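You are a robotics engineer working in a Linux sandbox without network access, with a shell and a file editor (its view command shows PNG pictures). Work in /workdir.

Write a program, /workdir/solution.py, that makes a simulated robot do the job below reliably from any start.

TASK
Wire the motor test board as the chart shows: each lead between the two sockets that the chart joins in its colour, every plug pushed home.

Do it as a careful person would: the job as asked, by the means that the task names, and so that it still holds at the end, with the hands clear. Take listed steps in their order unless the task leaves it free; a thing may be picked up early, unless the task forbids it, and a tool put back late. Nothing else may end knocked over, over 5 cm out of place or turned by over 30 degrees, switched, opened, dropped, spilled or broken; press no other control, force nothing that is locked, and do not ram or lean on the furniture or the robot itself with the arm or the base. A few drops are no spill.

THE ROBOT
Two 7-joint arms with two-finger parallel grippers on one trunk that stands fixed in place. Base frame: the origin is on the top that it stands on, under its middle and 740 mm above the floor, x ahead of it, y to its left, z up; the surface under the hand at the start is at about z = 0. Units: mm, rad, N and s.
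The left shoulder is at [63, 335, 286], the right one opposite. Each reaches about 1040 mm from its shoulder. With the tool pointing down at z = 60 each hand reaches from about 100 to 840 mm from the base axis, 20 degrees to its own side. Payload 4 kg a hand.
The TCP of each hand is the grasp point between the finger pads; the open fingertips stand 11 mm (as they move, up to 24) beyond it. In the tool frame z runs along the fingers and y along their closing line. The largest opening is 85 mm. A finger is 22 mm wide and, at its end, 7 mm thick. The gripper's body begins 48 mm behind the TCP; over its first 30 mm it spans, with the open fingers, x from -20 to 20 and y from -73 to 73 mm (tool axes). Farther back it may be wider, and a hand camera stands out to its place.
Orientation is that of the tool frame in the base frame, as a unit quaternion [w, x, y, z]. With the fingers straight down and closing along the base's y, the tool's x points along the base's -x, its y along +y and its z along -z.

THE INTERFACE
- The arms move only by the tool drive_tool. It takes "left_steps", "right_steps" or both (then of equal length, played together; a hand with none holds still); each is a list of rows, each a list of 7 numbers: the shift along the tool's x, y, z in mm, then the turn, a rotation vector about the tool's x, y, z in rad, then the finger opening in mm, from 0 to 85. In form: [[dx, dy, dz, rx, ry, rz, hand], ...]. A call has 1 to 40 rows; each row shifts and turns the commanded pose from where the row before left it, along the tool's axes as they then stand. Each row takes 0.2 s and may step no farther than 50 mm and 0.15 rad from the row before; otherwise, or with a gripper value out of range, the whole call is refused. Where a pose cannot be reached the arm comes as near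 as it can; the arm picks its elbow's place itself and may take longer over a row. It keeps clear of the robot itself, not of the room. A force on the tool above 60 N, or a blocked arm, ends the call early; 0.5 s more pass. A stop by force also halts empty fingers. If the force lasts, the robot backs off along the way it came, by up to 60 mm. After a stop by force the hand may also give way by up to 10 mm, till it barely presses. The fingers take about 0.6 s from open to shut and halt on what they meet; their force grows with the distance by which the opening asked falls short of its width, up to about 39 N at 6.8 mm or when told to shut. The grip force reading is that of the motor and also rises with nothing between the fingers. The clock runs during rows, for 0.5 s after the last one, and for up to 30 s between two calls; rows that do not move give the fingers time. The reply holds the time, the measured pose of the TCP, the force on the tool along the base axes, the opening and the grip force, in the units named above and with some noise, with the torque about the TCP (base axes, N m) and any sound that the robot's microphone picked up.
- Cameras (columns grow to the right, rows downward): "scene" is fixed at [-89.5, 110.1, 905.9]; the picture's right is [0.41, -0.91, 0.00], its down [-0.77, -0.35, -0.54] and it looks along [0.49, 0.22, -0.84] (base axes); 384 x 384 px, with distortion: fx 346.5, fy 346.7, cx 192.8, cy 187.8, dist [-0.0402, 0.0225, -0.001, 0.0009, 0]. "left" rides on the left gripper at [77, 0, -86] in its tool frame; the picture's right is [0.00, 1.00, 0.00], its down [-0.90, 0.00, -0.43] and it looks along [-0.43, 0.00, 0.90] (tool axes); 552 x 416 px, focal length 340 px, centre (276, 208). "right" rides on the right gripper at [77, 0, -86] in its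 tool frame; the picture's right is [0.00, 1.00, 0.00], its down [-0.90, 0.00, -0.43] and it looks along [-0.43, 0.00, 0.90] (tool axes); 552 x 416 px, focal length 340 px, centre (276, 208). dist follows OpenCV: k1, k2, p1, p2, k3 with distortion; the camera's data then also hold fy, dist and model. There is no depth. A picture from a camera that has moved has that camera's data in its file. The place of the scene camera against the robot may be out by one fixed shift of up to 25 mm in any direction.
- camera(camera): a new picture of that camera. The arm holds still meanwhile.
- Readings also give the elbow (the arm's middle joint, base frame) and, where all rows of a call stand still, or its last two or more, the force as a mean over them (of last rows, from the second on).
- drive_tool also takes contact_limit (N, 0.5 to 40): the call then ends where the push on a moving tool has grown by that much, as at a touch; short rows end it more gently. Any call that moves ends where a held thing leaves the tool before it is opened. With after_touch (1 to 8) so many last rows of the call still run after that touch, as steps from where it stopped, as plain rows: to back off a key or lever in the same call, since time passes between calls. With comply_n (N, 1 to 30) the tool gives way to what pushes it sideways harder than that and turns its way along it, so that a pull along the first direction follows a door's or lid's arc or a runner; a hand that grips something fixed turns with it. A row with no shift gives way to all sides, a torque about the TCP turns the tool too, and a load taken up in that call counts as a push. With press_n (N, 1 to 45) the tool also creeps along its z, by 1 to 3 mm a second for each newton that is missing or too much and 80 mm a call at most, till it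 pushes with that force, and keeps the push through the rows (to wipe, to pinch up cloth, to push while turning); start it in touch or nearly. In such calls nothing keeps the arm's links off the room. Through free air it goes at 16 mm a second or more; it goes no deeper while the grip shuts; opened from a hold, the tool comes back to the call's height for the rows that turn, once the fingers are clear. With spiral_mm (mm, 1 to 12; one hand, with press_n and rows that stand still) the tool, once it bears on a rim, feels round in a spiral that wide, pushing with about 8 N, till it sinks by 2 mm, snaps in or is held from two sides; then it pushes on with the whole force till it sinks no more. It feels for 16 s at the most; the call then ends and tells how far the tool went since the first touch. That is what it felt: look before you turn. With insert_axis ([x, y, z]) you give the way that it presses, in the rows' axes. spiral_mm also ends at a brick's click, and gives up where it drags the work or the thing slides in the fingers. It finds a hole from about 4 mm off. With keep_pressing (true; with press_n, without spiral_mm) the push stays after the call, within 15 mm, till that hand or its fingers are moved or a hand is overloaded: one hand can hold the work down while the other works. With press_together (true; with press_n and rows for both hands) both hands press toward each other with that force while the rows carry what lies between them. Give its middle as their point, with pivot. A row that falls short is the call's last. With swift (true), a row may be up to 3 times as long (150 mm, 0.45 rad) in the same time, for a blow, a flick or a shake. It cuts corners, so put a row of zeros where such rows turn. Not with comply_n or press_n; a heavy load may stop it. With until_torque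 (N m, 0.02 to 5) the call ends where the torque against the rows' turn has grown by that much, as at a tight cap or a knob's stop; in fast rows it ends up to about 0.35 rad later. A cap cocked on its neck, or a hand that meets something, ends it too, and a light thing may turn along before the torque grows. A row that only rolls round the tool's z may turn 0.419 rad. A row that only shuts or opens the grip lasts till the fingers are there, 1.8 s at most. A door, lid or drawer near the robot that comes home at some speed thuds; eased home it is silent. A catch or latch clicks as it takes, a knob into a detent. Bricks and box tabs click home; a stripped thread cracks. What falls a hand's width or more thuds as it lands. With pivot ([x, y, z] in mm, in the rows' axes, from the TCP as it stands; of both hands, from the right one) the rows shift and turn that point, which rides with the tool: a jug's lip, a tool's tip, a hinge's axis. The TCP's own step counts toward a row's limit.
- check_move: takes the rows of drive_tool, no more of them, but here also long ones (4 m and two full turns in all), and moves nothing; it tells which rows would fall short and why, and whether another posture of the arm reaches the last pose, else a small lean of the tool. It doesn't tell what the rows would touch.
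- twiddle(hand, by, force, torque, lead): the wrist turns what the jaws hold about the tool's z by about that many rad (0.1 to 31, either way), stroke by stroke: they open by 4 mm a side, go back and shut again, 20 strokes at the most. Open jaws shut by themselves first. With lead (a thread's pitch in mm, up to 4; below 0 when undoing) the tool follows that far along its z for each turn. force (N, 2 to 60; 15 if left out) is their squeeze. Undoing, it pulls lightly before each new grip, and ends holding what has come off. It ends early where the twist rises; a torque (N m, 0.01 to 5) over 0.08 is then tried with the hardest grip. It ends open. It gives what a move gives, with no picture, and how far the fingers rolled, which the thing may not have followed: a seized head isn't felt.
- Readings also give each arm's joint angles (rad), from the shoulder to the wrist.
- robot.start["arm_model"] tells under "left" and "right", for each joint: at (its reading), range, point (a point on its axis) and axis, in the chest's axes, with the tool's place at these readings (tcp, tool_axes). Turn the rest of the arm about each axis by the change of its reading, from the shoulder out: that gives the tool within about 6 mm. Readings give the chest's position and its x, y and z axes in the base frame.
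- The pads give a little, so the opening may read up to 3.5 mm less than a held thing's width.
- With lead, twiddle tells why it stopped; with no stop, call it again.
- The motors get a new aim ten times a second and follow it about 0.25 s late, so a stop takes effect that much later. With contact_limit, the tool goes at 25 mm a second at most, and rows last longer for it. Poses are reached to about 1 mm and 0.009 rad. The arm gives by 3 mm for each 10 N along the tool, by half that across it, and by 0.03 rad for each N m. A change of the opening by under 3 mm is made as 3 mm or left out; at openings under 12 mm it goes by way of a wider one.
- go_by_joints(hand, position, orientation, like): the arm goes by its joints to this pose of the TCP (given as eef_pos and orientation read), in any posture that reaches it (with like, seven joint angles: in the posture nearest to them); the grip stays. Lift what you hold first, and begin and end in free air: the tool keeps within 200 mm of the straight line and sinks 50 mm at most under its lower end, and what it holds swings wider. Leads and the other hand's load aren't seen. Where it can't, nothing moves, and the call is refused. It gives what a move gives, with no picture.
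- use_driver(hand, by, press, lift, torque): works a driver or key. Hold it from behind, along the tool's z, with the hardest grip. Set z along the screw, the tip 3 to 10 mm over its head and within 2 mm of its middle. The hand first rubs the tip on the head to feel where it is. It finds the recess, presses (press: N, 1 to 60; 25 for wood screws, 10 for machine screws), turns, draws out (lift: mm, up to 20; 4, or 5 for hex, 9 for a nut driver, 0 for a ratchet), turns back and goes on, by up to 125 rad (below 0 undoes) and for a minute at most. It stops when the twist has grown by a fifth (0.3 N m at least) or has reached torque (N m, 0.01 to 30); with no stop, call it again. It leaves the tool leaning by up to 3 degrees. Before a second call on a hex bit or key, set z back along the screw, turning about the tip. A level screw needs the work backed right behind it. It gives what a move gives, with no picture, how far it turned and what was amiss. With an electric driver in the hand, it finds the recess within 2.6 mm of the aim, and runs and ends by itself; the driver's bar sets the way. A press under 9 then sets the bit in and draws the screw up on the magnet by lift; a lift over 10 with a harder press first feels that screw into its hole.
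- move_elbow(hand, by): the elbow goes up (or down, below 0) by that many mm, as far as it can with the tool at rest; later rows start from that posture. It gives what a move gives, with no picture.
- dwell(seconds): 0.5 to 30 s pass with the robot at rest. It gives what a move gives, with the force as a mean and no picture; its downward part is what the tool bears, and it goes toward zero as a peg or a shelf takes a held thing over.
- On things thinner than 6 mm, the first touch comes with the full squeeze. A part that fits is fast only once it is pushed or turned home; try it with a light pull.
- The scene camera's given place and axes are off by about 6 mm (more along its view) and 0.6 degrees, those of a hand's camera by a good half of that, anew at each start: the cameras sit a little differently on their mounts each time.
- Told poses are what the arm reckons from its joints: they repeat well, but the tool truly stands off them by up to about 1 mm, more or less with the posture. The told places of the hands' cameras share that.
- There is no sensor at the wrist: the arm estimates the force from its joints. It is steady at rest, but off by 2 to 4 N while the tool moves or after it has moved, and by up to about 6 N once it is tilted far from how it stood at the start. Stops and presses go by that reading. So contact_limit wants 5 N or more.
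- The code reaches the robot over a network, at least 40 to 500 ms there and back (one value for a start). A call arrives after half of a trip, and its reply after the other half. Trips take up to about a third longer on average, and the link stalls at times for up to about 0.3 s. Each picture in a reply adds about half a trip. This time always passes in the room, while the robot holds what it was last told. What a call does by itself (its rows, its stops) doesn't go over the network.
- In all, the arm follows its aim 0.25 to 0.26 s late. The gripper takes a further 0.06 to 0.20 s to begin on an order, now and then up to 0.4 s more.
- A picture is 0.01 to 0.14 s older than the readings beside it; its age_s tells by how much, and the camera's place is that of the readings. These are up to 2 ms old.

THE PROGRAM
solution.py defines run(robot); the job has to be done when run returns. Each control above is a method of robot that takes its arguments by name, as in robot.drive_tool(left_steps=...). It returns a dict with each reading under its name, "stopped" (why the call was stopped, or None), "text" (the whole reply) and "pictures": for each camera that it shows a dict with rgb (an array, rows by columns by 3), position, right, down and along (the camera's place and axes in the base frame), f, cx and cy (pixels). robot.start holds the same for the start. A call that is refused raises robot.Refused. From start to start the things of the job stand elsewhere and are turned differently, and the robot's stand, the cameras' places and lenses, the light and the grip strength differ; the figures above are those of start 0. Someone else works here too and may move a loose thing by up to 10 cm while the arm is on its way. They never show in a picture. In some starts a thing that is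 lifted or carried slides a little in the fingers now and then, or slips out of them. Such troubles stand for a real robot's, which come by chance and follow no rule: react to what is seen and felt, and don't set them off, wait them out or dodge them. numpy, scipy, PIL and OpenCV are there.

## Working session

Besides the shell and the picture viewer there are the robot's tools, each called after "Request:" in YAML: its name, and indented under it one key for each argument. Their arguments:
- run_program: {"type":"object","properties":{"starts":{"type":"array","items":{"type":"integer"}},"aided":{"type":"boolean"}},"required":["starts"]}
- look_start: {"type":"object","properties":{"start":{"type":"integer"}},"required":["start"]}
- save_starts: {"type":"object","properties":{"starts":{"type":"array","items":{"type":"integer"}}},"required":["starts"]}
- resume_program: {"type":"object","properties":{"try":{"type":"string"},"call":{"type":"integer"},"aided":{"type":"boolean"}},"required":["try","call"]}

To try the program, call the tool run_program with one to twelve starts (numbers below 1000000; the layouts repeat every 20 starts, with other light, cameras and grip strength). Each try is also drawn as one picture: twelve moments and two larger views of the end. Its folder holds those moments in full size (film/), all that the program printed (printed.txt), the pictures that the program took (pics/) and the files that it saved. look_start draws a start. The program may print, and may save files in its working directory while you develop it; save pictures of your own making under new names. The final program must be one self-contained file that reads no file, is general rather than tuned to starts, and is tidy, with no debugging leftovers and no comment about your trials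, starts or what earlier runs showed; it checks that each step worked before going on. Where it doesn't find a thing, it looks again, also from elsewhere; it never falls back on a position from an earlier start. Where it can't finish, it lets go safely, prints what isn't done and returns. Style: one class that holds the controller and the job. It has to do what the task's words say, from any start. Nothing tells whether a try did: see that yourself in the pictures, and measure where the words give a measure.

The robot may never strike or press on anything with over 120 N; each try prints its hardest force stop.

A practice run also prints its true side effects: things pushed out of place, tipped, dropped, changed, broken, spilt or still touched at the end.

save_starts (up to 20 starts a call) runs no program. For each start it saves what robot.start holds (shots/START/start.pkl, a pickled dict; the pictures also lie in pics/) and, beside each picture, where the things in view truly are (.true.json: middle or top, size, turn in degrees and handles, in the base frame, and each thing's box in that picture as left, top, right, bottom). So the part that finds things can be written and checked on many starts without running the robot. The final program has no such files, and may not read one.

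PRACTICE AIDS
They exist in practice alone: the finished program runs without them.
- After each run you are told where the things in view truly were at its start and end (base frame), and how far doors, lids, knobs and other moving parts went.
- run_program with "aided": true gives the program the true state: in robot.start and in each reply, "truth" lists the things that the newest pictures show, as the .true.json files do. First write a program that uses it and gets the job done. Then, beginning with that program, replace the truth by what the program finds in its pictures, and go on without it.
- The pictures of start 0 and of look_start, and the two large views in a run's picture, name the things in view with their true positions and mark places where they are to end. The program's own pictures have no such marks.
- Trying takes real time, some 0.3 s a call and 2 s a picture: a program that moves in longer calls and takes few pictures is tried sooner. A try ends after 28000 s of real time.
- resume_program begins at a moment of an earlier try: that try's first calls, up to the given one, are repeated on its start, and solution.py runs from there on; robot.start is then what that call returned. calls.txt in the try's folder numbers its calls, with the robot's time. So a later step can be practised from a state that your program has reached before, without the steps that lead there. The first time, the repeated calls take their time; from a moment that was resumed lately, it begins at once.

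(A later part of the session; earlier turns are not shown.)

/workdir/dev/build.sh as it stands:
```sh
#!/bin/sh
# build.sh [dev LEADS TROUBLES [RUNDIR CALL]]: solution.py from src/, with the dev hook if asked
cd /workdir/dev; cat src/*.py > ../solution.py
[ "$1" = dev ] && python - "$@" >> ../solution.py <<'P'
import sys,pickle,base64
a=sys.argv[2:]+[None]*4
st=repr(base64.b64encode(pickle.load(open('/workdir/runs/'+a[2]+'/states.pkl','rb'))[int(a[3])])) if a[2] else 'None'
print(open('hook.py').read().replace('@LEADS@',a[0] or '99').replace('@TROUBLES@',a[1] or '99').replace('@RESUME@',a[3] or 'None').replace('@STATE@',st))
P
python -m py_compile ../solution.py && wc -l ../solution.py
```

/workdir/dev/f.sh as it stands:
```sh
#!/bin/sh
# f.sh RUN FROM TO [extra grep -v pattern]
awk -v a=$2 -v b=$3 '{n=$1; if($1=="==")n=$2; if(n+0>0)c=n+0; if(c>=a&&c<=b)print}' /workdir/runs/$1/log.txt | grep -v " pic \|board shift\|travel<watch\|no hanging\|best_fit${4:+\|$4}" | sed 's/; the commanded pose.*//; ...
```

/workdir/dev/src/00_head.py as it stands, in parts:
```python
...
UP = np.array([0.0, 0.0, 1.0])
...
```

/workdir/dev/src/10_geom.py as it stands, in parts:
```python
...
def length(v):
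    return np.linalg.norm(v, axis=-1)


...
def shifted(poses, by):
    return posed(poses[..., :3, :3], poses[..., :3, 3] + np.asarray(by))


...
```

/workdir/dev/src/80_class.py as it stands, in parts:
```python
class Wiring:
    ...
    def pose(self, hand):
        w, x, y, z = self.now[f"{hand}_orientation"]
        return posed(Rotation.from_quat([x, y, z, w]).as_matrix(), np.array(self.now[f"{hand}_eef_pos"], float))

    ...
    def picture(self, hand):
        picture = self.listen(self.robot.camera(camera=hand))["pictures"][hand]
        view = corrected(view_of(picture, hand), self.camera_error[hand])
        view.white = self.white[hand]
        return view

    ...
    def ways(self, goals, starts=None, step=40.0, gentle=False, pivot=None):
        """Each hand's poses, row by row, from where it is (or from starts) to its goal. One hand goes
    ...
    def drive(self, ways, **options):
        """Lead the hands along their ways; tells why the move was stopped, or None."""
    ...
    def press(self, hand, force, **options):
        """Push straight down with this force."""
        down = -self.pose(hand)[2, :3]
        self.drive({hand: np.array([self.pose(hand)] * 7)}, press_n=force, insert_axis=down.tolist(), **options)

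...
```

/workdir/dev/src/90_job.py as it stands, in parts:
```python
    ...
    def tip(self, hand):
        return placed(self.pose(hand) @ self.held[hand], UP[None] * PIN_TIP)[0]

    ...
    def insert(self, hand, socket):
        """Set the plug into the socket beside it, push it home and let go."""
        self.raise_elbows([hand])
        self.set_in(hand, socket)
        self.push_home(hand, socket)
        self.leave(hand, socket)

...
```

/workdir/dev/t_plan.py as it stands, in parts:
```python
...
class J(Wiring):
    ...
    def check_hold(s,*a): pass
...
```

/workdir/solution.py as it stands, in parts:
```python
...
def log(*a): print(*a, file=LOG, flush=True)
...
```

```bash
cd /workdir/dev; W=300 ./f.sh 035_start1057 548 595 | grep -v "travel\|pic v" | head -60
```

```text
   hang [ -1.7 -15.9   3.6] sup0.00 at [370.6 -75.8 213.6] pin [  0.8  16.9 -54.8] ERR [-1.4 -2.9  2.7] tilt 17/14
   hang [ 0.5 -9.5  0.7] sup0.00 at [372.8 -69.4 210.7] pin [ -0.2  15.5 -55.2] ERR [ 0.8 -1.6  0.8] tilt 16/16
   hang [-0.2 -7.5 -0.3] sup0.00 at [372.  -67.4 209.7] pin [ -0.2  15.9 -55.1] ERR [ 0.   0.5 -0.2] tilt 16/16
   hang [-0.2 -7.5 -0.5] sup0.00 at [372.1 -67.4 209.5] pin [ -0.2  15.8 -55.1] ERR [ 0.   0.4 -0.4] tilt 16/16
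555 t=1092  close_in<take r=3 | [ 372.6 -106.2  242.4] F[-3.8  0.9  2.5] w85.1
   close_in sup0.60 at [372.  -67.3 209.3] pin [  0.  16. -55.] ERR [-0.   0.6 -0.6] tilt 16/16
557 t=1094  close_in<take r=4 | [371. -84. 222.] F[-2.8 -0.5  0.2] w85.1
   close_in sup0.71 at [372.1 -67.8 209.5] pin [ -0.2  15.5 -55.2] ERR [ 0.1 -0.  -0.4] tilt 16/16
559 t=1095  grip<take r=1 | [371.  -84.1 221.8] F[-3.7 -1.8  0.8] w12.2
   check_hold sup0.43 at [370.6 -67.7 209.3] pin [ -0.4  15.4 -55.2] ERR [-0.4  1.1 -0.6] tilt 16/16
   hold right [-1.7  0.3 20.6] slant 32.4 ok=True
561 t=1097  take<attempt l=5 r=5 | [372.9  10.  320.5] F[1.1 0.  2.1] w12.2 | [ 372.  -129.7  320.5] F[-3.4  0.8 -0.7] w12.2
== 561 advance brown held=['left', 'right'] plugged=['1', '2', '3', 'A', 'B', 'COM', 'HIGH', 'LOW', 'MED', 'N', 'RUN', 'START']
   column [21.2 21.2  0. ]
562 t=1099  carry<plug_first l=7 r=7 | [250.4 -35.4 185.3] F[ 0.4 -0.2  2.3] w12.2 | [ 263.2 -117.3  301.8] F[-2.7  1.8  2. ] w12.2
   check_hold sup0.45 at [247.1 -47.4 167.8] pin [  0.    0.3 -57.3] ERR [ 1.1 -1.4 -0.2] tilt 0/1
   hold left [-1.3  1.2 21.4] slant 32.1 ok=True
   check_hold sup0.47 at [ 258.5 -111.5  281.7] pin [ 10.8 -13.1 -54.7] ERR [-1.   0.8 -1.2] tilt 17/17
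   hold right [-2.  -0.2 21.4] slant 32.3 ok=True
565 t=1102  plug_first<attempt l=10 r=10 | [272.9 -15.9  84.3] F[ 0.7 -0.4  3.9] w12.2 | [ 274.2 -107.6  186.2] F[-1.1  1.7  1.4] w12.2
566 t=1104  hover<set_in l=5 | [251.9 -35.9  80.2] F[ 1.4 -0.2  1.8] w12.2
   check_hold sup0.44 at [247.7 -47.5  62.3] pin [  0.5   0.3 -57.3] ERR [ 0.7 -0.4 -0.7] tilt 1/1
   hold left [-1.   1.  21.7] slant 32.3 ok=True
568 t=1105  hover<set_in l=1 | [252.8 -36.2  79.8] F[0.9 0.2 1.7] w12.2
569 t=1106  set_in<insert l=6 contact_limit=6 | [252.9 -36.7  73.6] F[ 0.3 -0.7  2.7] w12.2 STOP stopped in row 6 (left hand): the force on the tool changed by as much as was asked; the commanded p
570 t=1109  press<set_in l=6 press_n=15 spiral_mm=6 | [252.5 -36.7  66.2] F[ 1.3 -0.6  3.1] w12.2 STOP stopped in row 6 (left hand): it sank and bears again, or is held from two sides
571 t=1111  press<push_home l=6 press_n=26 | [252.3 -36.4  62.3] F[ 1.   2.1 18.9] w12.2 TXT heard: snap
572 t=1112  grip<leave l=1 | [252.3 -36.3  62.4] F[ 1.5 -0.5  2.7] w18.9
   proud 1.0 sup0.00 at [247.3 -48.   45. ] pin [ -0.   -0.  -57.3] ERR [ 0.3 -0.  -1. ] tilt 0/1
574 t=1120  slip_out<withdraw l=17 contact_limit=15 | [287.5  38.6 181. ] F[0.8 0.1 2.1] w18.9
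== 574 advance brown held=['right'] plugged=['1', '2', '3', 'A', 'B', 'COM', 'HIGH', 'IN', 'LOW', 'MED', 'N', 'RUN', 'START']
   check_hold sup0.47 at [ 269.4 -101.6  167.1] pin [ 11.1 -13.2 -54.6] ERR [-1.   0.7 -0.7] tilt 18/17
   hold right [-2.3 -0.2 20.8] slant 32.2 ok=True
577 t=1132  plug_second<attempt r=29 | [257.1  35.9  81.5] F[-0.3  0.6  1.1] w12.2
578 t=1134  hover<set_in r=4 | [249.3  17.9  79.8] F[-1.3  1.7 -0.5] w12.2
   check_hold sup0.47 at [247.2   6.2  63.1] pin [ -0.   -0.2 -57.3] ERR [-0.8  0.2 -0.9] tilt 0/0
   hold right [-1.1 -0.5 20.4] slant 32.0 ok=True
580 t=1135  hover<set_in r=1 | [247.8  18.3  79.3] F[-2.9  2.2 -1.1] w12.2
581 t=1136  set_in<insert r=6 contact_limit=6 | [248.   17.6  73.1] F[-1.4  1.8  1.7] w12.2 STOP stopped in row 6 (right hand): the force on the tool changed by as much as was asked; the commanded 
582 t=1139  press<set_in r=6 press_n=15 spiral_mm=6 | [248.1  17.5  64.1] F[-1.3  0.5  2.1] w12.2 STOP stopped in row 6 (right hand): it sank and bears again, or is held from two sides; the commanded pos TXT the right tool went since the first touch: [0.0, 0.4, -6.0]
583 t=1141  press<push_home r=6 press_n=26 | [248.4  17.9  60.1] F[-2.4 -2.2 27.2] w12.2 TXT heard: snap
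584 t=1143  grip<leave r=1 | [248.4  17.9  60.1] F[-0.7  1.8  1.9] w18.9
   proud 0.2 sup0.00 at [247.2   5.   44.2] pin [ -0.   -0.  -57.3] ERR [ 0.2 -1.   0.2] tilt 0/1
586 t=1150  slip_out<withdraw r=17 contact_limit=15 | [257.6  99.4 175.3] F[-1.6  0.8  0.1] w18.9
== 587 advance brown held=[] plugged=['1', '2', '3', 'A', 'B', 'COM', 'HIGH', 'IN', 'L', 'LOW', 'MED', 'N', 'RUN', 'START']
   inspect 2:0.2 MED:0.2 HIGH:-0.5 3:0.0 1:0.0 LOW:0.2 B:-0.2 RUN:0.0 A:0.0 START:-0.2 N:-0.2 COM:0.2 IN:1.0 L:0.2 {'r': 77, 'b': 199, 'y': 121, 'g': 123, 'p': 106, 'w': 75}
```

```bash
cd /workdir/dev; W=330 ./f.sh 035_start80 160 192 | grep -v "travel\|pic v" | head -60; W=330 ./f.sh 035_start80 255 275 | grep -v "travel\|pic v" | head -40; grep "board shift" ../runs/035_start80/log.txt | head -12; grep "^board" -A2 ../runs/035_start80/log.txt
```

```text
160 t=320  plug_first<attempt r=8 l=8 | [487.5 377.8 166.4] F[ 0.1 -1.7  0.7] w12.1 | [437.1 275.9  82.9] F[ 0.2  0.4 -0.6] w12.1
161 t=321  hover<set_in r=1 | [436.9 278.   79.8] F[ 0.2 -1.9  1. ] w12.1
   check_hold sup0.59 at [437.6 293.2  63.1] pin [ -0.1   0.1 -57.3] ERR [0.6 1.2 0.1] tilt 0/1
   hold right [-4.2 -0.7 22.2] slant 31.6 ok=True
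163 t=322  hover<set_in r=1 | [437.4 278.9  80. ] F[ 0.1 -0.1 -0.1] w12.1
164 t=324  set_in<insert r=6 contact_limit=6 | [437.6 278.6  72.9] F[-1.5 -1.   0.2] w12.1 STOP stopped in row 6 (right hand): the force on the tool changed by as much as was asked; the commanded 
165 t=326  press<push_home r=6 press_n=26 | [437.6 279.   60.8] F[ -6.7 -10.1  22.3] w12.1 TXT heard: snap
166 t=327  grip<leave r=1 | [437.6 278.9  60.8] F[-0.7  0.3  1. ] w18.7
   proud -0.2 sup0.00 at [438.  292.8  43.8] pin [ -0.   -0.  -57.3] ERR [-0.  -0.2 -0.2] tilt 0/0
168 t=334  slip_out<withdraw r=17 contact_limit=15 | [435.6 200.1 172. ] F[ 0.2 -0.3 -2.8] w18.7
== 168 advance yellow held=['left'] plugged=['2']
   check_hold sup0.58 at [483.5 370.  145. ] pin [  9.   15.3 -54.5] ERR [-0.  -2.2 -0.9] tilt 18/18
   hold left [-3.1  0.3 23.3] slant 32.9 ok=True
171 t=344  plug_second<attempt l=23 | [494.1 269.9  83.1] F[ 0.1  0.3 -1. ] w12.1
172 t=345  hover<set_in l=2 | [495.4 259.3  80.9] F[ 0.  0. -2.] w12.1
   check_hold sup0.52 at [490.3 245.4  63.2] pin [ -0.    0.4 -57.3] ERR [-0.7 -1.6 -0.8] tilt 0/0
   hold left [-2.9 -0.  22.9] slant 33.1 ok=True
174 t=346  hover<set_in l=1 | [493.8 259.6  81.2] F[ 1.4  0.2 -2.2] w12.1
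175 t=348  set_in<insert l=6 contact_limit=6 | [493.6 259.4  74.3] F[ 1.2 -0.5 -1.3] w12.1 STOP stopped in row 6 (left hand): the force on the tool changed by as much as was asked; the commanded p
176 t=365  press<set_in l=6 press_n=15 spiral_mm=6 | [494.8 259.3  72.7] F[ 2.3 -0.1  5.1] w12.1 TXT the left tool went since the first touch: [0.7, 0.8, -0.2]
177 t=367  press<push_home l=6 press_n=26 | [494.7 259.7  72.4] F[-2.6  2.4 26. ] w12.1
   proud 11.5 sup0.00 at [489.4 245.2  55.5] pin [ -0.   -0.  -57.3] ERR [-0.6 -1.8 -0.5] tilt 0/3
!! TROUBLE the yellow plug has not found socket MED
179 t=368  regroup<attempt l=3 | [491.  258.4  88. ] F[-0.4  2.2 -1.8] w12.1
== 179 advance yellow held=['left'] plugged=['2']
   check_hold sup0.56 at [485.5 243.9  70.5] pin [ -0.2  -0.9 -57.3] ERR [-0.5 -2.1 -0.5] tilt 1/2
   hold left [-3.3  0.5 23.1] slant 32.6 ok=True
181 t=374  plug_second<attempt l=18 | [495.2 269.2  84.1] F[ 1.  -0.9 -3.4] w12.1
182 t=375  hover<set_in l=2 | [494.2 259.7  81.2] F[ 0.8  0.2 -2.4] w12.1
   check_hold sup0.50 at [489.3 245.8  63.6] pin [ -0.1   0.3 -57.3] ERR [-0.7 -2.2 -0.4] tilt 0/1
   hold left [-3.1 -0.  22.8] slant 32.7 ok=True
184 t=376  hover<set_in l=1 | [494.1 259.8  80.2] F[ 1.4  0.5 -1.1] w12.1
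185 t=378  set_in<insert l=6 contact_limit=6 | [493.8 258.9  72.9] F[ 0.  -1.6 -0.1] w12.1 STOP stopped in row 6 (left hand): the force on the tool changed by as much as was asked; the commanded p
186 t=379  press<push_home l=6 press_n=26 | [494.2 259.7  72.6] F[-4.2 -0.7 26.4] w12.1
   proud 11.5 sup0.00 at [489.4 245.2  55.5] pin [ -0.   -0.  -57.3] ERR [-0.6 -1.8 -0.5] tilt 0/3
!! TROUBLE the yellow plug has not found socket MED
188 t=381  regroup<attempt l=3 | [493.9 259.1  89.7] F[ 0.4 -0.5  0.1] w12.1
== 188 advance yellow held=['left'] plugged=['2']
   check_hold sup0.46 at [489.4 244.7  71.8] pin [ -0.3  -0.5 -57.3] ERR [-0.7 -2.4 -1.2] tilt 1/2
   hold left [-3.   0.4 23.2] slant 32.1 ok=True
190 t=385  plug_second<attempt l=18 | [494.2 269.3  84.6] F[ 0.7 -1.4  0. ] w12.1
191 t=386  hover<set_in l=2 | [493.4 259.8  81. ] F[ 1.5  0.4 -1. ] w12.1
   check_hold sup0.47 at [489.3 245.8  63.1] pin [ -0.3  -0.2 -57.3] ERR [ 0.3 -2.2 -0.9] tilt 0/1
   hold left [-2.8  0.6 22.9] slant 32.0 ok=True
   check_hold sup0.58 at [438.2 292.8  63.8] pin [  0.4  -0.7 -57.3] ERR [ 1.2  1.8 -0.2] tilt 1/0
   hold right [-2.  -0.9 22.3] slant 32.5 ok=True
256 t=503  hover<set_in r=1 | [437.  279.6  80.5] F[ 0.8  1.5 -0.4] w12.1
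257 t=505  set_in<insert r=6 contact_limit=6 | [437.5 281.3  71.8] F[-0.3  2.6  1.7] w12.1
258 t=507  press<push_home r=6 press_n=26 | [437.7 281.2  61. ] F[-5.5 -7.5 23.2] w12.1 TXT heard: snap
259 t=508  grip<leave r=1 | [437.7 281.1  60.8] F[-0.6 -0.6  0.6] w18.7
   proud -0.2 sup0.00 at [438.  292.8  43.8] pin [ -0.   -0.  -57.3] ERR [-0.  -0.2 -0.2] tilt 0/1
261 t=515  slip_out<withdraw r=17 contact_limit=15 | [435.2 198.6 169.1] F[-0.4  0.8 -1.1] w18.7
== 261 advance yellow held=['left'] plugged=['2']
   check_hold sup0.59 at [482.8 370.6 144.5] pin [  9.   15.5 -54.4] ERR [-0.8 -1.6 -1.3] tilt 18/19
   hold left [-2.9  0.3 23.4] slant 33.5 ok=True
264 t=525  plug_second<attempt l=23 | [494.2 269.9  83.1] F[ 0.7 -0.1 -1.6] w12.1
265 t=526  hover<set_in l=2 | [494.7 259.3  81.2] F[-0.1 -1.2 -1.5] w12.1
   check_hold sup0.49 at [489.4 245.   63.1] pin [  0.3   0.3 -57.3] ERR [-0.6 -2.  -0.9] tilt 0/1
   hold left [-2.8  0.1 23.5] slant 33.7 ok=True
267 t=527  hover<set_in l=1 | [494.7 259.7  81.2] F[-0.1 -1.1 -1.5] w12.1
268 t=529  set_in<insert l=6 contact_limit=6 | [494.3 258.6  71.3] F[ 1.4 -1.3  2.6] w12.1
269 t=531  press<push_home l=6 press_n=26 | [494.4 259.   61.3] F[-4.8 -1.4 27.3] w12.1 TXT heard: snap
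270 t=532  grip<leave l=1 | [494.3 259.6  61.3] F[ 0.9 -0.6 -0.5] w18.7
   proud 0.0 sup0.00 at [489.4 245.2  44. ] pin [ -0.   -0.  -57.3] ERR [ 0.4 -0.8  0. ] tilt 0/0
272 t=539  slip_out<withdraw l=17 contact_limit=15 | [524.1 338.1 173.6] F[ 0.5 -1.8 -2.8] w18.7
== 273 advance yellow held=[] plugged=['2', 'MED']
   board shift [0.3 0.7 0.5]
   board shift [0.2 0.9 0.5]
   board shift [-0.2  0.1 -0.2]
   board shift [ 0.1 -0.1  0. ]
   board shift [0.6 0.  0.1]
   board shift [-0.4 -0.3  0.1]
   board shift [-0.4 -0.1 -0. ]
   board shift [0.2 0.8 0.4]
   board shift [0.4 0.8 0.2]
   board shift [-0.2 -0.1  0. ]
   board shift [-0.1  0.1 -0.1]
   board shift [-0.2  0.   0.1]
board [447.1 259.5 -45.2] {'left': array([ 0.5, -1.7,  1.4,  0.3, -1.9, -3.9]), 'right': array([ 1.4, -2.4,  1.7,  2.5, -5. ,  2.2])} {'left': array([1. , 1. , 0.9]), 'right': array([1. , 1. , 0.9])}
23 t=51  travel<rest r=16 | [ 358.1 -163.5  356.4] F[ 1.   0.4 -1.1] w85.1
24 t=56  travel<look l=21 | [485.5 205.5 354.3] F[-0.9 -1.1 -0.4] w85.1
```

```bash
cd /workdir/dev; W=330 ./f.sh 035_start89 548 572 | grep -v "travel\|pic v" | head -60
```

```text
   hang [1.9 9.5 0.5] sup0.00 at [390.7  42.3 210.5] pin [ -0.4  -0.7 -57.3] ERR [-1.4 -1.7  2.5] tilt 1/2
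   hang [ 1.9  9.8 -0.7] sup0.00 at [390.7  42.7 209.3] pin [ -0.4  -1.1 -57.3] ERR [-1.3 -0.4  1.3] tilt 1/1
551 t=1094  close_in<take l=3 | [398.5  71.5 251.4] F[ 3.2  0.2 -2. ] w85.2
   close_in sup0.53 at [390.7  42.7 208.9] pin [ -0.   -0.6 -57.3] ERR [-1.3 -0.3  0.9] tilt 1/1
553 t=1096  close_in<take l=4 | [393.9  55.7 224.4] F[ 3.9  0.3 -1. ] w85.2
   close_in sup0.71 at [390.7  42.5 208. ] pin [ -0.   -0.5 -57.3] ERR [-1.3 -0.5 -0. ] tilt 0/1
555 t=1098  grip<take l=1 | [394.2  55.6 224.6] F[ 3.7  0.3 -1.1] w12.0
   check_hold sup0.43 at [390.3  42.2 208. ] pin [  0.4  -0.4 -57.3] ERR [-0.7 -0.8 -0. ] tilt 1/1
   hold left [-2.2 -0.4 21.6] slant 33.9 ok=True
557 t=1100  take<attempt l=5 r=5 | [406.8 101.4 320.7] F[ 1.6 -1.2 -3.4] w12.0 | [370.9 -34.3 319.9] F[0.1 1.2 0.3] w12.0
== 557 advance brown held=['right', 'left'] plugged=['1', '2', '3', 'A', 'B', 'COM', 'HIGH', 'LOW', 'MED', 'N', 'RUN', 'START']
   column [-27.7  11.5   0. ]
558 t=1106  carry<plug_first l=14 r=14 | [459.4 452.7 278.8] F[ 2.3 -1.1 -2.4] w12.0 | [425.9 343.3 186.4] F[0.2 0.7 1. ] w12.0
   check_hold sup0.38 at [454.9 440.9 262.4] pin [  1.3   2.  -57.3] ERR [-0.  -1.   0.4] tilt 2/4
   hold left [-2.  -0.2 20.5] slant 34.2 ok=True
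   check_hold sup0.47 at [423.1 356.2 169.3] pin [ -0.2  -0.4 -57.3] ERR [ 0.1 -0.8  0.3] tilt 0/0
   hold right [-2.1  0.6 21.5] slant 32.4 ok=True
561 t=1109  plug_first<attempt r=10 l=10 | [444.9 459.4 162.6] F[ 2.7  0.2 -1. ] w12.0 | [398.2 355.2  82.8] F[-0.2  0.2  2.1] w12.0
562 t=1111  hover<set_in r=6 | [425.7 342.6  79.9] F[0.8 2.3 1.1] w12.0
   check_hold sup0.22 at [423.  355.1  60.6] pin [ -0.3  -0.4 -57.3] ERR [ 0.  -1.9 -2.4] tilt 0/0
   hold right [-0.4  0.6 23.1] slant 32.9 ok=True
564 t=1112  hover<set_in r=1 | [425.7 343.6  82.7] F[0.8 2.1 0.5] w12.0
565 t=1114  set_in<insert r=6 contact_limit=6 | [425.8 343.5  73.9] F[-1.1  1.2  3.5] w12.0
566 t=1115  press<push_home r=6 press_n=26 | [426.1 343.7  73.7] F[ -7.2 -11.4  26. ] w12.0
   proud 13.8 sup0.00 at [422.9 355.9  57.8] pin [ -0.   -0.  -57.3] ERR [-1.1 -2.1  0.8] tilt 0/1
!! TROUBLE the brown plug has not found socket IN
568 t=1117  regroup<attempt r=3 | [425.8 343.7  82.8] F[-0.1  1.7  0.2] w12.0
== 568 advance brown held=['right', 'left'] plugged=['1', '2', '3', 'A', 'B', 'COM', 'HIGH', 'LOW', 'MED', 'N', 'RUN', 'START']
   column [-27.7  11.5   0. ]
569 t=1122  carry<plug_first l=4 r=4 | [458.5 455.4 277.2] F[ 2.8 -0.3 -1.1] w12.0 | [425.6 344.  186.9] F[-1.1  1.3  0.8] w12.0
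   check_hold sup0.31 at [454.3 445.1 261.1] pin [  2.    2.4 -57.2] ERR [0.4 1.3 1.1] tilt 3/4
   hold left [-0.9 -0.4 19.5] slant 34.8 ok=True
   check_hold sup0.49 at [422.8 357.  169.4] pin [ -0.6  -1.5 -57.3] ERR [-0.2 -1.1 -0.6] tilt 2/2
   hold right [-2.1  0.5 21.9] slant 33.2 ok=True
572 t=1125  plug_first<attempt r=9 l=9 | [444.7 458.8 163. ] F[ 2.4 -0.6 -2. ] w12.0 | [397.2 354.5  84.6] F[0.6 1.2 2.1] w12.0
```

```bash
cd /workdir/runs; for r in 025 028 029 030 035; do echo $r ins $(cat ${r}_*/log.txt | grep -c "set_in<insert.*contact_limit") stop $(cat ${r}_*/log.txt | grep "set_in<insert.*contact_limit" | grep -c STOP) spiral $(cat ${r}_*/log.txt | grep -c "spiral_mm") notfound $(cat ${r}_*/log.txt | grep -c "has not found"); done; grep -c "has not found" 0[23]*/log.txt | grep -v ":0"; cat > /tmp/st.py <<'EOF'
import glob,re,numpy as np
rows=[]
for f in sorted(glob.glob('/workdir/runs/0[23][058]_*/log.txt')):
    L=open(f).read().split('\n')
    for i,l in enumerate(L):
        if 'press<push_home' in l and 'snap' in l:
            F=[float(x) for x in re.search(r'F\[(.*?)\]',l).group(1).split()]
            n=float(re.search(r'press_n=(\d+)',l).group(1))
            for m in L[i+1:i+6]:
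                if 'proud' in m and 'ERR' in m and 'tilt -' not in m:
                    at=[float(x) for x in re.search(r' at \[(.*?)\]',m).group(1).split()]
                    e=[float(x) for x in re.search(r'ERR \[(.*?)\]',m).group(1).split()]
                    if abs(e[2])<5 and abs(e[0])<5: rows.append((n,F[2],at[2]-e[2]-3,at[2]-44))
                    break
rows=np.array(rows); print(len(rows))
for z in np.unique(np.round(rows[:,2])):
    r=rows[np.round(rows[:,2])==z]; print(z,len(r),'F short',np.percentile(r[:,0]-r[:,1],[5,50,95]).round(1),'seen proud',np.percentile(r[:,3],[5,50,95]).round(1))
print(rows[rows[:,2]>41.5].round(1))
EOF
python /tmp/st.py
```

```text
025 ins 170 stop 79 spiral 48 notfound 0
028 ins 148 stop 58 spiral 30 notfound 0
029 ins 71 stop 36 spiral 16 notfound 0
030 ins 78 stop 35 spiral 15 notfound 1
035 ins 175 stop 85 spiral 51 notfound 5
030_start72/log.txt:1
035_start80/log.txt:4
035_start89/log.txt:1
377
41.0 362 F short [-1.   1.2  7.4] seen proud [-0.8  0.   0.5]
42.0 13 F short [1.6 5.4 8.9] seen proud [0.2 0.5 1. ]
43.0 2 F short [6.7 6.9 7.1] seen proud [1.  1.2 1.5]
[[26.  23.5 42.   0.2]
 [26.  21.4 42.   0.2]
 [35.  34.  42.   0.2]
 [26.  20.6 42.   0.5]
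 [26.  17.1 42.   1. ]
 [26.  17.1 42.   0.8]
 [26.  17.4 42.   0.2]
 [26.  19.3 43.   1.5]
 [26.  22.3 42.   0.2]
 [26.  18.5 42.   0.8]
 [26.  17.9 42.   1. ]
 [26.  24.  42.   0.5]
 [26.  20.5 42.   0.5]
 [26.  18.9 43.   1. ]
 [26.  23.9 42.   0.2]]
```

```bash
cd /workdir/dev; cat exp.sh; ls *.py *.sh; ls exp* ; sed -n 170,182p ../runs/035_start80/calls.txt | cut -c1-150; cat src/00_head.py
```

```text
#!/bin/sh
# exp.sh RUNDIR ADVANCECALL FILE: dev build whose run() is replaced by the one in FILE (gets job)
cd /workdir/dev; ./build.sh dev 99 99 $1 $2 >/dev/null; cat $3 >> ../solution.py; cat >> ../solution.py <<'P'
Dev.wire = lambda s, colour: None
Dev.work = experiment
P
ba0.py
brief.py
build.sh
cal.py
e1.py
e2.py
e3.py
e4.py
e5.py
ed.py
exp.sh
extra_geom.py
f.sh
geo.py
hook.py
inject.py
kin.py
lib0.py
load.py
mo.py
ortho.py
plan.sh
show.py
sum.py
t2.py
t_board.py
t_box.py
t_cab.py
t_cal2.py
t_cam.py
t_cam2.py
t_chart.py
t_cl.py
t_cls.py
t_col.py
t_dim.py
t_dim2.py
t_dir.py
t_dry.py
t_elb.py
t_fit.py
t_fit2.py
t_g.py
t_hang.py
t_hang2.py
t_hold.py
t_hook.py
t_ins.py
t_ins2.py
t_ins3.py
t_ins4.py
t_ins5.py
t_lie.py
t_lie2.py
t_lie3.py
t_lie4.py
t_mem.py
t_nh.py
t_nh2.py
t_nh3.py
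t_order.py
t_ortho.py
t_pk.py
t_plan.py
t_press.py
t_press2.py
t_recal.py
t_ret.py
t_seat.py
t_sup.py
t_v.py
t_wh.py
t_wh2.py
t_why.py
t_x.py
t_z.py
trace.py
x_elb.py
x_pull.py
x_ret.py
exp.sh
170 338.8 s drive_tool
171 344.1 s drive_tool
172 345.1 s drive_tool
173 345.2 s camera
174 346.1 s drive_tool
175 347.9 s drive_tool
176 365.1 s drive_tool
177 366.9 s drive_tool
178 367.1 s camera
179 368.4 s drive_tool
180 368.5 s camera
181 373.6 s drive_tool
182 374.6 s drive_tool
"""Wire the motor test board as its chart shows.

A plug that lies flat cannot be pushed into an upright socket with the grip that
picked it up, so each lead is passed between the hands: one lifts it by a plug,
the other takes the plug that hangs down, then the first lets go and takes its
own plug again as it hangs. Both plugs, now held pin down, are set in and pushed home.
"""
import contextlib
import itertools
import re
from types import SimpleNamespace

import cv2
import numpy as np
from scipy import ndimage
from scipy.optimize import least_squares
from scipy.sparse.csgraph import dijkstra
from scipy.spatial import KDTree
from scipy.spatial.transform import Rotation

HANDS = ("left", "right")
OTHER = {"left": "right", "right": "left"}
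UP = np.array([0.0, 0.0, 1.0])

# The board, in its own frame: x away from the user, y to the left (mm).
BOARD_TOP = 30.0
BOARD_HALF = np.array([120.0, 130.0])
SOCKET_RADIUS = 8.0
SOCKETS = {
    "COM": (40, 100), "LOW": (40, 60), "MED": (40, 20), "HIGH": (40, -20),
    "RUN": (40, -60), "START": (40, -100), "N": (-30, 105), "3": (-30, 52),
    "2": (-30, 17), "1": (-30, -18), "A": (-30, -70), "B": (-30, -105),
    "L": (-85, 105), "IN": (-85, 52),
}
SOCKET_XY = np.array(list(SOCKETS.values()), float)
# What stands on it, as boxes (low corner, high corner): itself, motor, shaft, switch, capacitor.
BOARD_BOXES = np.array([
    [[-120, -130, 0], [120, 130, BOARD_TOP]], [[63, -27, 0], [124, 25, 90]],
    [[80, -62, 0], [107, -27, 73]], [[-100, -23, 0], [-69, 23, 47]],
    [[-101, -106, 0], [-69, -67, 50]]], float)

# What stands round it: table, wall, chart (in three steps), leaning card (four), spare parts (three).
BENCH_BOXES = np.array([
    [[-2000, -2000, -999], [2000, 2000, 0]], [[410, -2000, 0], [500, 2000, 2000]],
    [[248, -172, 0], [410, 172, 70]], [[277, -172, 0], [410, 172, 160]], [[305, -172, 0], [410, 172, 370]],
    [[165, 361, 0], [410, 750, 70]], [[203, 361, 0], [410, 750, 140]], [[243, 361, 0], [410, 750, 210]],
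    [[283, 361, 0], [410, 750, 280]], [[-74, 394, 0], [-41, 432, 44]], [[2, 389, 0], [48, 432, 48]],
    [[-80, 490, 0], [110, 800, 70]]], float)
# Spots (board frame) over which the leads are looked for: beside the board, on and before it, farther out.
SURVEYS = (((-40, -240), (120, -240), (120, 260), (-40, 260)), ((-150, -110), (40, -70), (40, 70), (-150, 110)),
           ((-140, -330), (160, -330), (160, 330), (-140, 330)))

# Lead colours: hue and its leeway (degrees), least saturation. The board's face is cream.
HUES = {"red": (4, 10, 0.13), "brown": (23, 8, 0.05), "yellow": (51, 8, 0.16), "green": (124, 30, 0.06),
        "blue": (-137, 20, 0.09), "purple": (-91, 20, 0.07)}
COLOURS = (*HUES, "white")
WARM = np.array([1.12, 1.0, 0.84])      # the light that the table throws back
CREAM = np.array([1.012, 1.0, 0.932])

# A plug, about the middle of its square body, with z along its pin (mm).
BODY_HALF = np.array([6.0, 6.0, 14.0])
BEVEL, COLLAR_RADIUS, PIN_RADIUS, PIN_TIP = 1.0, 3.3, 1.65, 28.0
# How far from home a plug may seem to stand, how far apart a lead's plugs may be, and the height that clears the cables.
PROUD, TETHER, OVERHEAD = 1.8, 140.0, 125.0

# A plug is held pin down at a slant to the fingers, so that its cable clears the palm.
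SLANT = np.radians(32)
GRIP_POINT = np.array([-1.5, 0.0, 21.0])
FINGERTIP = np.array([11.0, 0.0, 24.5])
# Stations of a hand about the place where a plug hangs: turn and lean (degrees), outwards and up (mm).
HOLD_FLAT, HOLD_UPRIGHT = (0, 15, 66, 212), (0, 10, 38, 166)
ABREAST, LET_GO = (0, 25, 70, 110), (0, 40, 65, 45)
WATCH = ((18, 35, 88, 87), (-18, 35, 88, 87))
REACH_IN = ((15, 32, 12, 18), (-15, 32, 12, 18), (0, 45, 15, 15))

# The arm's links, how far its elbow may stray, and the hand camera's place and axes in the tool frame.
UPPER_ARM, FOREARM, WRIST, ELBOW_PLAY = 421.0, 314.5, 310.0, 100.0
JOINT_SIGNS = {"left": np.ones(7), "right": np.array([-1, 1, -1, 1, -1, 1, -1])}
CAMERA_AT = np.array([77.0, 0.0, -86.0])
CAMERA_AXES = np.array([[0, -0.903, -0.43], [1, 0, 0], [0, -0.43, 0.903]])
# Corners on the outside of a finger: half its width, how far behind the pad's face, and z.
FINGER_CORNERS = np.array([[11, 7, 24], [11, 7, 8], [8, 14, 17], [8, 14, 4], [8, 15, -9], [8, 22, -19], [19, 10, -22],
                           [13, 40, -21], [13, 47, -28], [19, 18, -40], [13, 53, -45], [13, 56, -62]], float)
# The box on the back of the hand, which a held plug's cable has to pass, and the space that the fingers sweep.
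HAND_BACK = np.array([[[-55, -18, -117], [55, 18, -81]]], float)
FINGER_PATH = np.array([[[-11, -19, -140], [11, 19, 0]]], float)
# The hand's bulk as balls (x, y, z, radius) in the tool frame.
HAND_BALLS = np.array([
    [0, 0, -12, 20], [0, 25, -28, 19], [0, -25, -28, 19], [0, 46, -62, 23], [0, -46, -62, 23],
    [0, 0, -75, 32], [-42, 0, -99, 23], [80, 0, -97, 25], [58, 30, -151, 28], [58, -30, -151, 28],
    [0, 0, -120, 41], [0, 0, -165, 43], [0, 0, -215, 45], [0, 0, -265, 47]], float)
```

```bash
cd /workdir/dev; cat > x_peck.py <<'EOF'
def experiment(s):
    hand, socket = 'left', 'MED'
    s.opening[hand] = 0.0
    s.check_hold(hand, s.picture(hand))
    base = s.pose(hand)
    place = s.socket(socket)
    print('tip', s.tip(hand), 'socket', place)
    for dy in (0, -1.2, 1.2, -2.4, 2.4):
        row = ''
        for dx in (-2.4, -1.2, 0, 1.2, 2.4):
            s.drive(s.ways({hand: shifted(base, np.array([dx, dy, 0]))}, step=6))
            st = s.drive(s.ways({hand: shifted(s.pose(hand), -11 * UP)}, step=2), contact_limit=6)
            d1 = place[2] - s.tip(hand)[2]
            s.press(hand, 10)
            d2 = place[2] - s.tip(hand)[2]
            t = min([t for t in s.now['truth'] if t['name'] == 'yellow plug'], key=lambda t: length(place - t['centre']))
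            row += f" | {(s.tip(hand) - place)[:2]} {d1:.1f} {d2:.1f} z{t['centre'][2]:.0f} t{t.get('tilt')}"
            s.drive(s.ways({hand: shifted(s.pose(hand), (d2 + 4) * UP)}, step=6))
            s.picture(hand)
        print(dy, row)
EOF
./exp.sh 035_start80 168 x_peck.py
```

```text
(no output)
```

Request:
resume_program:
  try: "035_start80"
  call: 174
  aided: true

```text
start 80: the program ran to its end; ended at 490 s after 126 calls; force stops 0; side effects: yellow lead a is still touched; yellow lead is still touched; picture: runs/036_start80/film.png
truly, at the start (base frame, mm): blue lead middle [548.0, 418.0, 3.0]; blue plug middle [474.0, 512.0, 6.0], turned 39.0 degrees; blue plug middle [624.0, 327.0, 6.0], turned 41.0 degrees; brown lead middle [714.0, 374.0, 3.0]; brown plug middle [610.0, 433.0, 6.0], turned 61.0 degrees; brown plug middle [818.0, 316.0, 6.0], turned 61.0 degrees; white lead middle [358.0, 128.0, 3.0]; white plug middle [268.0, 205.0, 6.0], turned 50.0 degrees; white plug middle [449.0, 51.0, 6.0], turned 50.0 degrees; yellow lead middle [618.0, 318.0, 3.0]; yellow plug middle [563.0, 423.0, 6.0], turned 29.0 degrees; yellow plug middle [677.0, 215.0, 6.0], turned 30.0 degrees; red lead middle [369.0, 11.0, 3.0]; red plug middle [301.0, 109.0, 6.0], turned 35.0 degrees; red plug middle [438.0, -86.0, 6.0], turned 35.0 degrees; green lead middle [641.0, 504.0, 3.0]
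truly, at the end (base frame, mm): blue lead middle [530.0, 336.0, 29.0]; blue plug middle [513.0, 449.0, 8.0], turned -71.0 degrees; blue plug middle [492.0, 233.0, 36.0], turned -42.0 degrees; brown lead middle [714.0, 374.0, 3.0]; brown plug middle [610.0, 433.0, 6.0], turned 61.0 degrees; brown plug middle [818.0, 316.0, 6.0], turned 61.0 degrees; white lead middle [358.0, 128.0, 3.0]; white plug middle [268.0, 205.0, 6.0], turned 50.0 degrees; yellow lead middle [462.0, 293.0, 89.0]; yellow plug middle [492.0, 251.0, 56.0], turned 70.0 degrees; yellow plug middle [438.0, 293.0, 41.0], turned 0.0 degrees; red lead middle [369.0, 11.0, 3.0]; red plug middle [301.0, 109.0, 6.0], turned 35.0 degrees; red plug middle [438.0, -86.0, 6.0], turned 35.0 degrees; green lead middle [641.0, 504.0, 3.0]; green plug middle [574.0, 602.0, 6.0], turned 35.0 degrees
tip [488.9 245.8  35.3] socket [489.4 245.2  30. ]
0  | [-2.7  0.6] 0.8 0.8 z55 t0 | [-0.3 -0.9] 1.9 3.0 z53 t1 | [-0.2 -0.8] 1.5 3.1 z53 t1 | [0.6 0.9] 1.0 0.9 z55 t1 | [2.2 0. ] 1.0 0.9 z55 t1
-1.2  | [-0.6 -1.3] 1.0 3.1 z53 t1 | [-0.7 -1.1] 1.7 3.3 z53 t1 | [-0.5 -1. ] 3.3 3.3 z53 t1 | [ 1.7 -0.3] 1.5 1.5 z55 t0 | [ 0.4 -1.1] 2.1 2.4 z54 t1
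1.2  | [-3.3  1.5] 1.1 1.1 z55 t1 | [-1.8  1.5] 1.3 1.3 z55 t0 | [-0.7  1.6] 1.2 1.2 z55 t0 | [1.4 2.4] 1.1 1.2 z55 t0 | [1.6 2.6] 1.3 1.3 z55 t0
-2.4  | [-2.9 -2.4] 1.4 1.4 z55 t0 | [-0.5 -1.3] -0.3 3.3 z53 t0 | [-0.5 -1.4] 3.4 3.5 z53 t0 | [ 1.  -1.9] 2.0 1.8 z54 t0 | [ 2.  -1.2] 1.6 1.6 z55 t0
2.4  | [-2.4  3.9] 1.3 1.3 z55 t0 | [-2.   2.6] 1.4 1.5 z55 t0 | [-0.5  2.7] 1.3 1.3 z55 t0 | [0.3 2.7] 1.2 1.2 z55 t0 | [2.1 3.7] 1.5 1.5 z55 t0
end t 489.4 wall 311 calls 294 plugged 1
```

```bash
cd /workdir/dev; cat t_v.py; python t_v.py 035_start80 25 26 97 102 173 178 266 273
```

```text
# t_v.py RUN CALL... : sheet of the saved views at these calls
import sys
from load import *
run=sys.argv[1]; ims=[]
for c in sys.argv[2:]:
    r=run
    if ':' in c: r,c=c.split(':')
    for f in glob.glob(f'/workdir/runs/{r}/v{int(c):04d}_*.pkl'):
        im=np.clip(V(f).rgb,0,255).astype(np.uint8)[:,:,::-1].copy(); cv2.putText(im,os.path.basename(f),(4,14),0,.5,(0,255,255),1); ims.append(im)
sheet(ims,min(3,len(ims)))
```

```bash
cd /workdir/dev; ls ../runs/035_start80/v0[012]* | sed 's/.*\///' | tr '\n' ' ' | cut -c1-2500; python t_v.py 035_start80 97 102 173 178 266 271
```

```text
v0003_find_board_l.pkl v0005_find_board_l.pkl v0008_find_board_l.pkl v0011_find_board_l.pkl v0014_find_board_r.pkl v0016_find_board_r.pkl v0019_find_board_r.pkl v0022_find_board_r.pkl v0026_read_chart_l.pkl v0029_survey_r.pkl v0031_survey_r.pkl v0034_survey_l.pkl v0036_survey_l.pkl v0038_pinch_l.pkl v0040_pinch_l.pkl v0048_watch_r.pkl v0050_watch_r.pkl v0052_watch_r.pkl v0054_close_in_r.pkl v0056_close_in_r.pkl v0058_take_r.pkl v0065_watch_l.pkl v0067_watch_l.pkl v0069_watch_l.pkl v0071_watch_l.pkl v0073_watch_l.pkl v0075_close_in_l.pkl v0077_close_in_l.pkl v0079_take_l.pkl v0082_plug_first_l.pkl v0083_plug_first_r.pkl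 v0086_set_in_r.pkl v0091_leave_r.pkl v0093_plug_second_l.pkl v0097_set_in_l.pkl v0102_push_home_l.pkl v0104_plug_second_l.pkl v0109_inspect_r.pkl v0112_inspect_l.pkl v0114_inspect_l.pkl v0119_unplug_l.pkl v0124_watch_r.pkl v0126_watch_r.pkl v0128_watch_r.pkl v0130_close_in_r.pkl v0132_close_in_r.pkl v0134_take_r.pkl v0141_watch_l.pkl v0143_watch_l.pkl v0145_watch_l.pkl v0147_watch_l.pkl v0149_watch_l.pkl v0151_close_in_l.pkl v0153_close_in_l.pkl v0155_take_l.pkl v0158_plug_first_l.pkl v0159_plug_first_r.pkl v0162_set_in_r.pkl v0167_leave_r.pkl v0169_plug_second_l.pkl v0173_set_in_l.pkl v0178_push_home_l.pkl v0180_plug_second_l.pkl v0183_set_in_l.pkl v0187_push_home_l.pkl v0189_plug_second_l.pkl v0192_set_in_l.pkl v0196_push_home_l.pkl v0201_inspect_l.pkl v0203_inspect_l.pkl v0205_inspect_l.pkl v0210_unplug_l.pkl v0215_watch_r.pkl v0217_watch_r.pkl v0219_watch_r.pkl v0221_close_in_r.pkl v0223_close_in_r.pkl v0225_take_r.pkl v0232_watch_l.pkl v0234_watch_l.pkl v0236_watch_l.pkl v0238_watch_l.pkl v0240_watch_l.pkl v0242_watch_l.pkl v0244_close_in_l.pkl v0246_close_in_l.pkl v0248_take_l.pkl v0251_plug_first_l.pkl v0252_plug_first_r.pkl v0255_set_in_r.pkl v0260_leave_r.pkl v0262_plug_second_l.pkl v0266_set_in_l.pkl v0271_leave_l.pkl v0275_inspect_r.pkl v0278_inspect_l.pkl v0280_inspect_l.pkl v0283_survey_r.pkl v0285_survey_r.pkl v0288_survey_l.pkl v0290_survey_l.pkl v0293_pinch_r.pkl v0295_pinch_r.pkl 
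```

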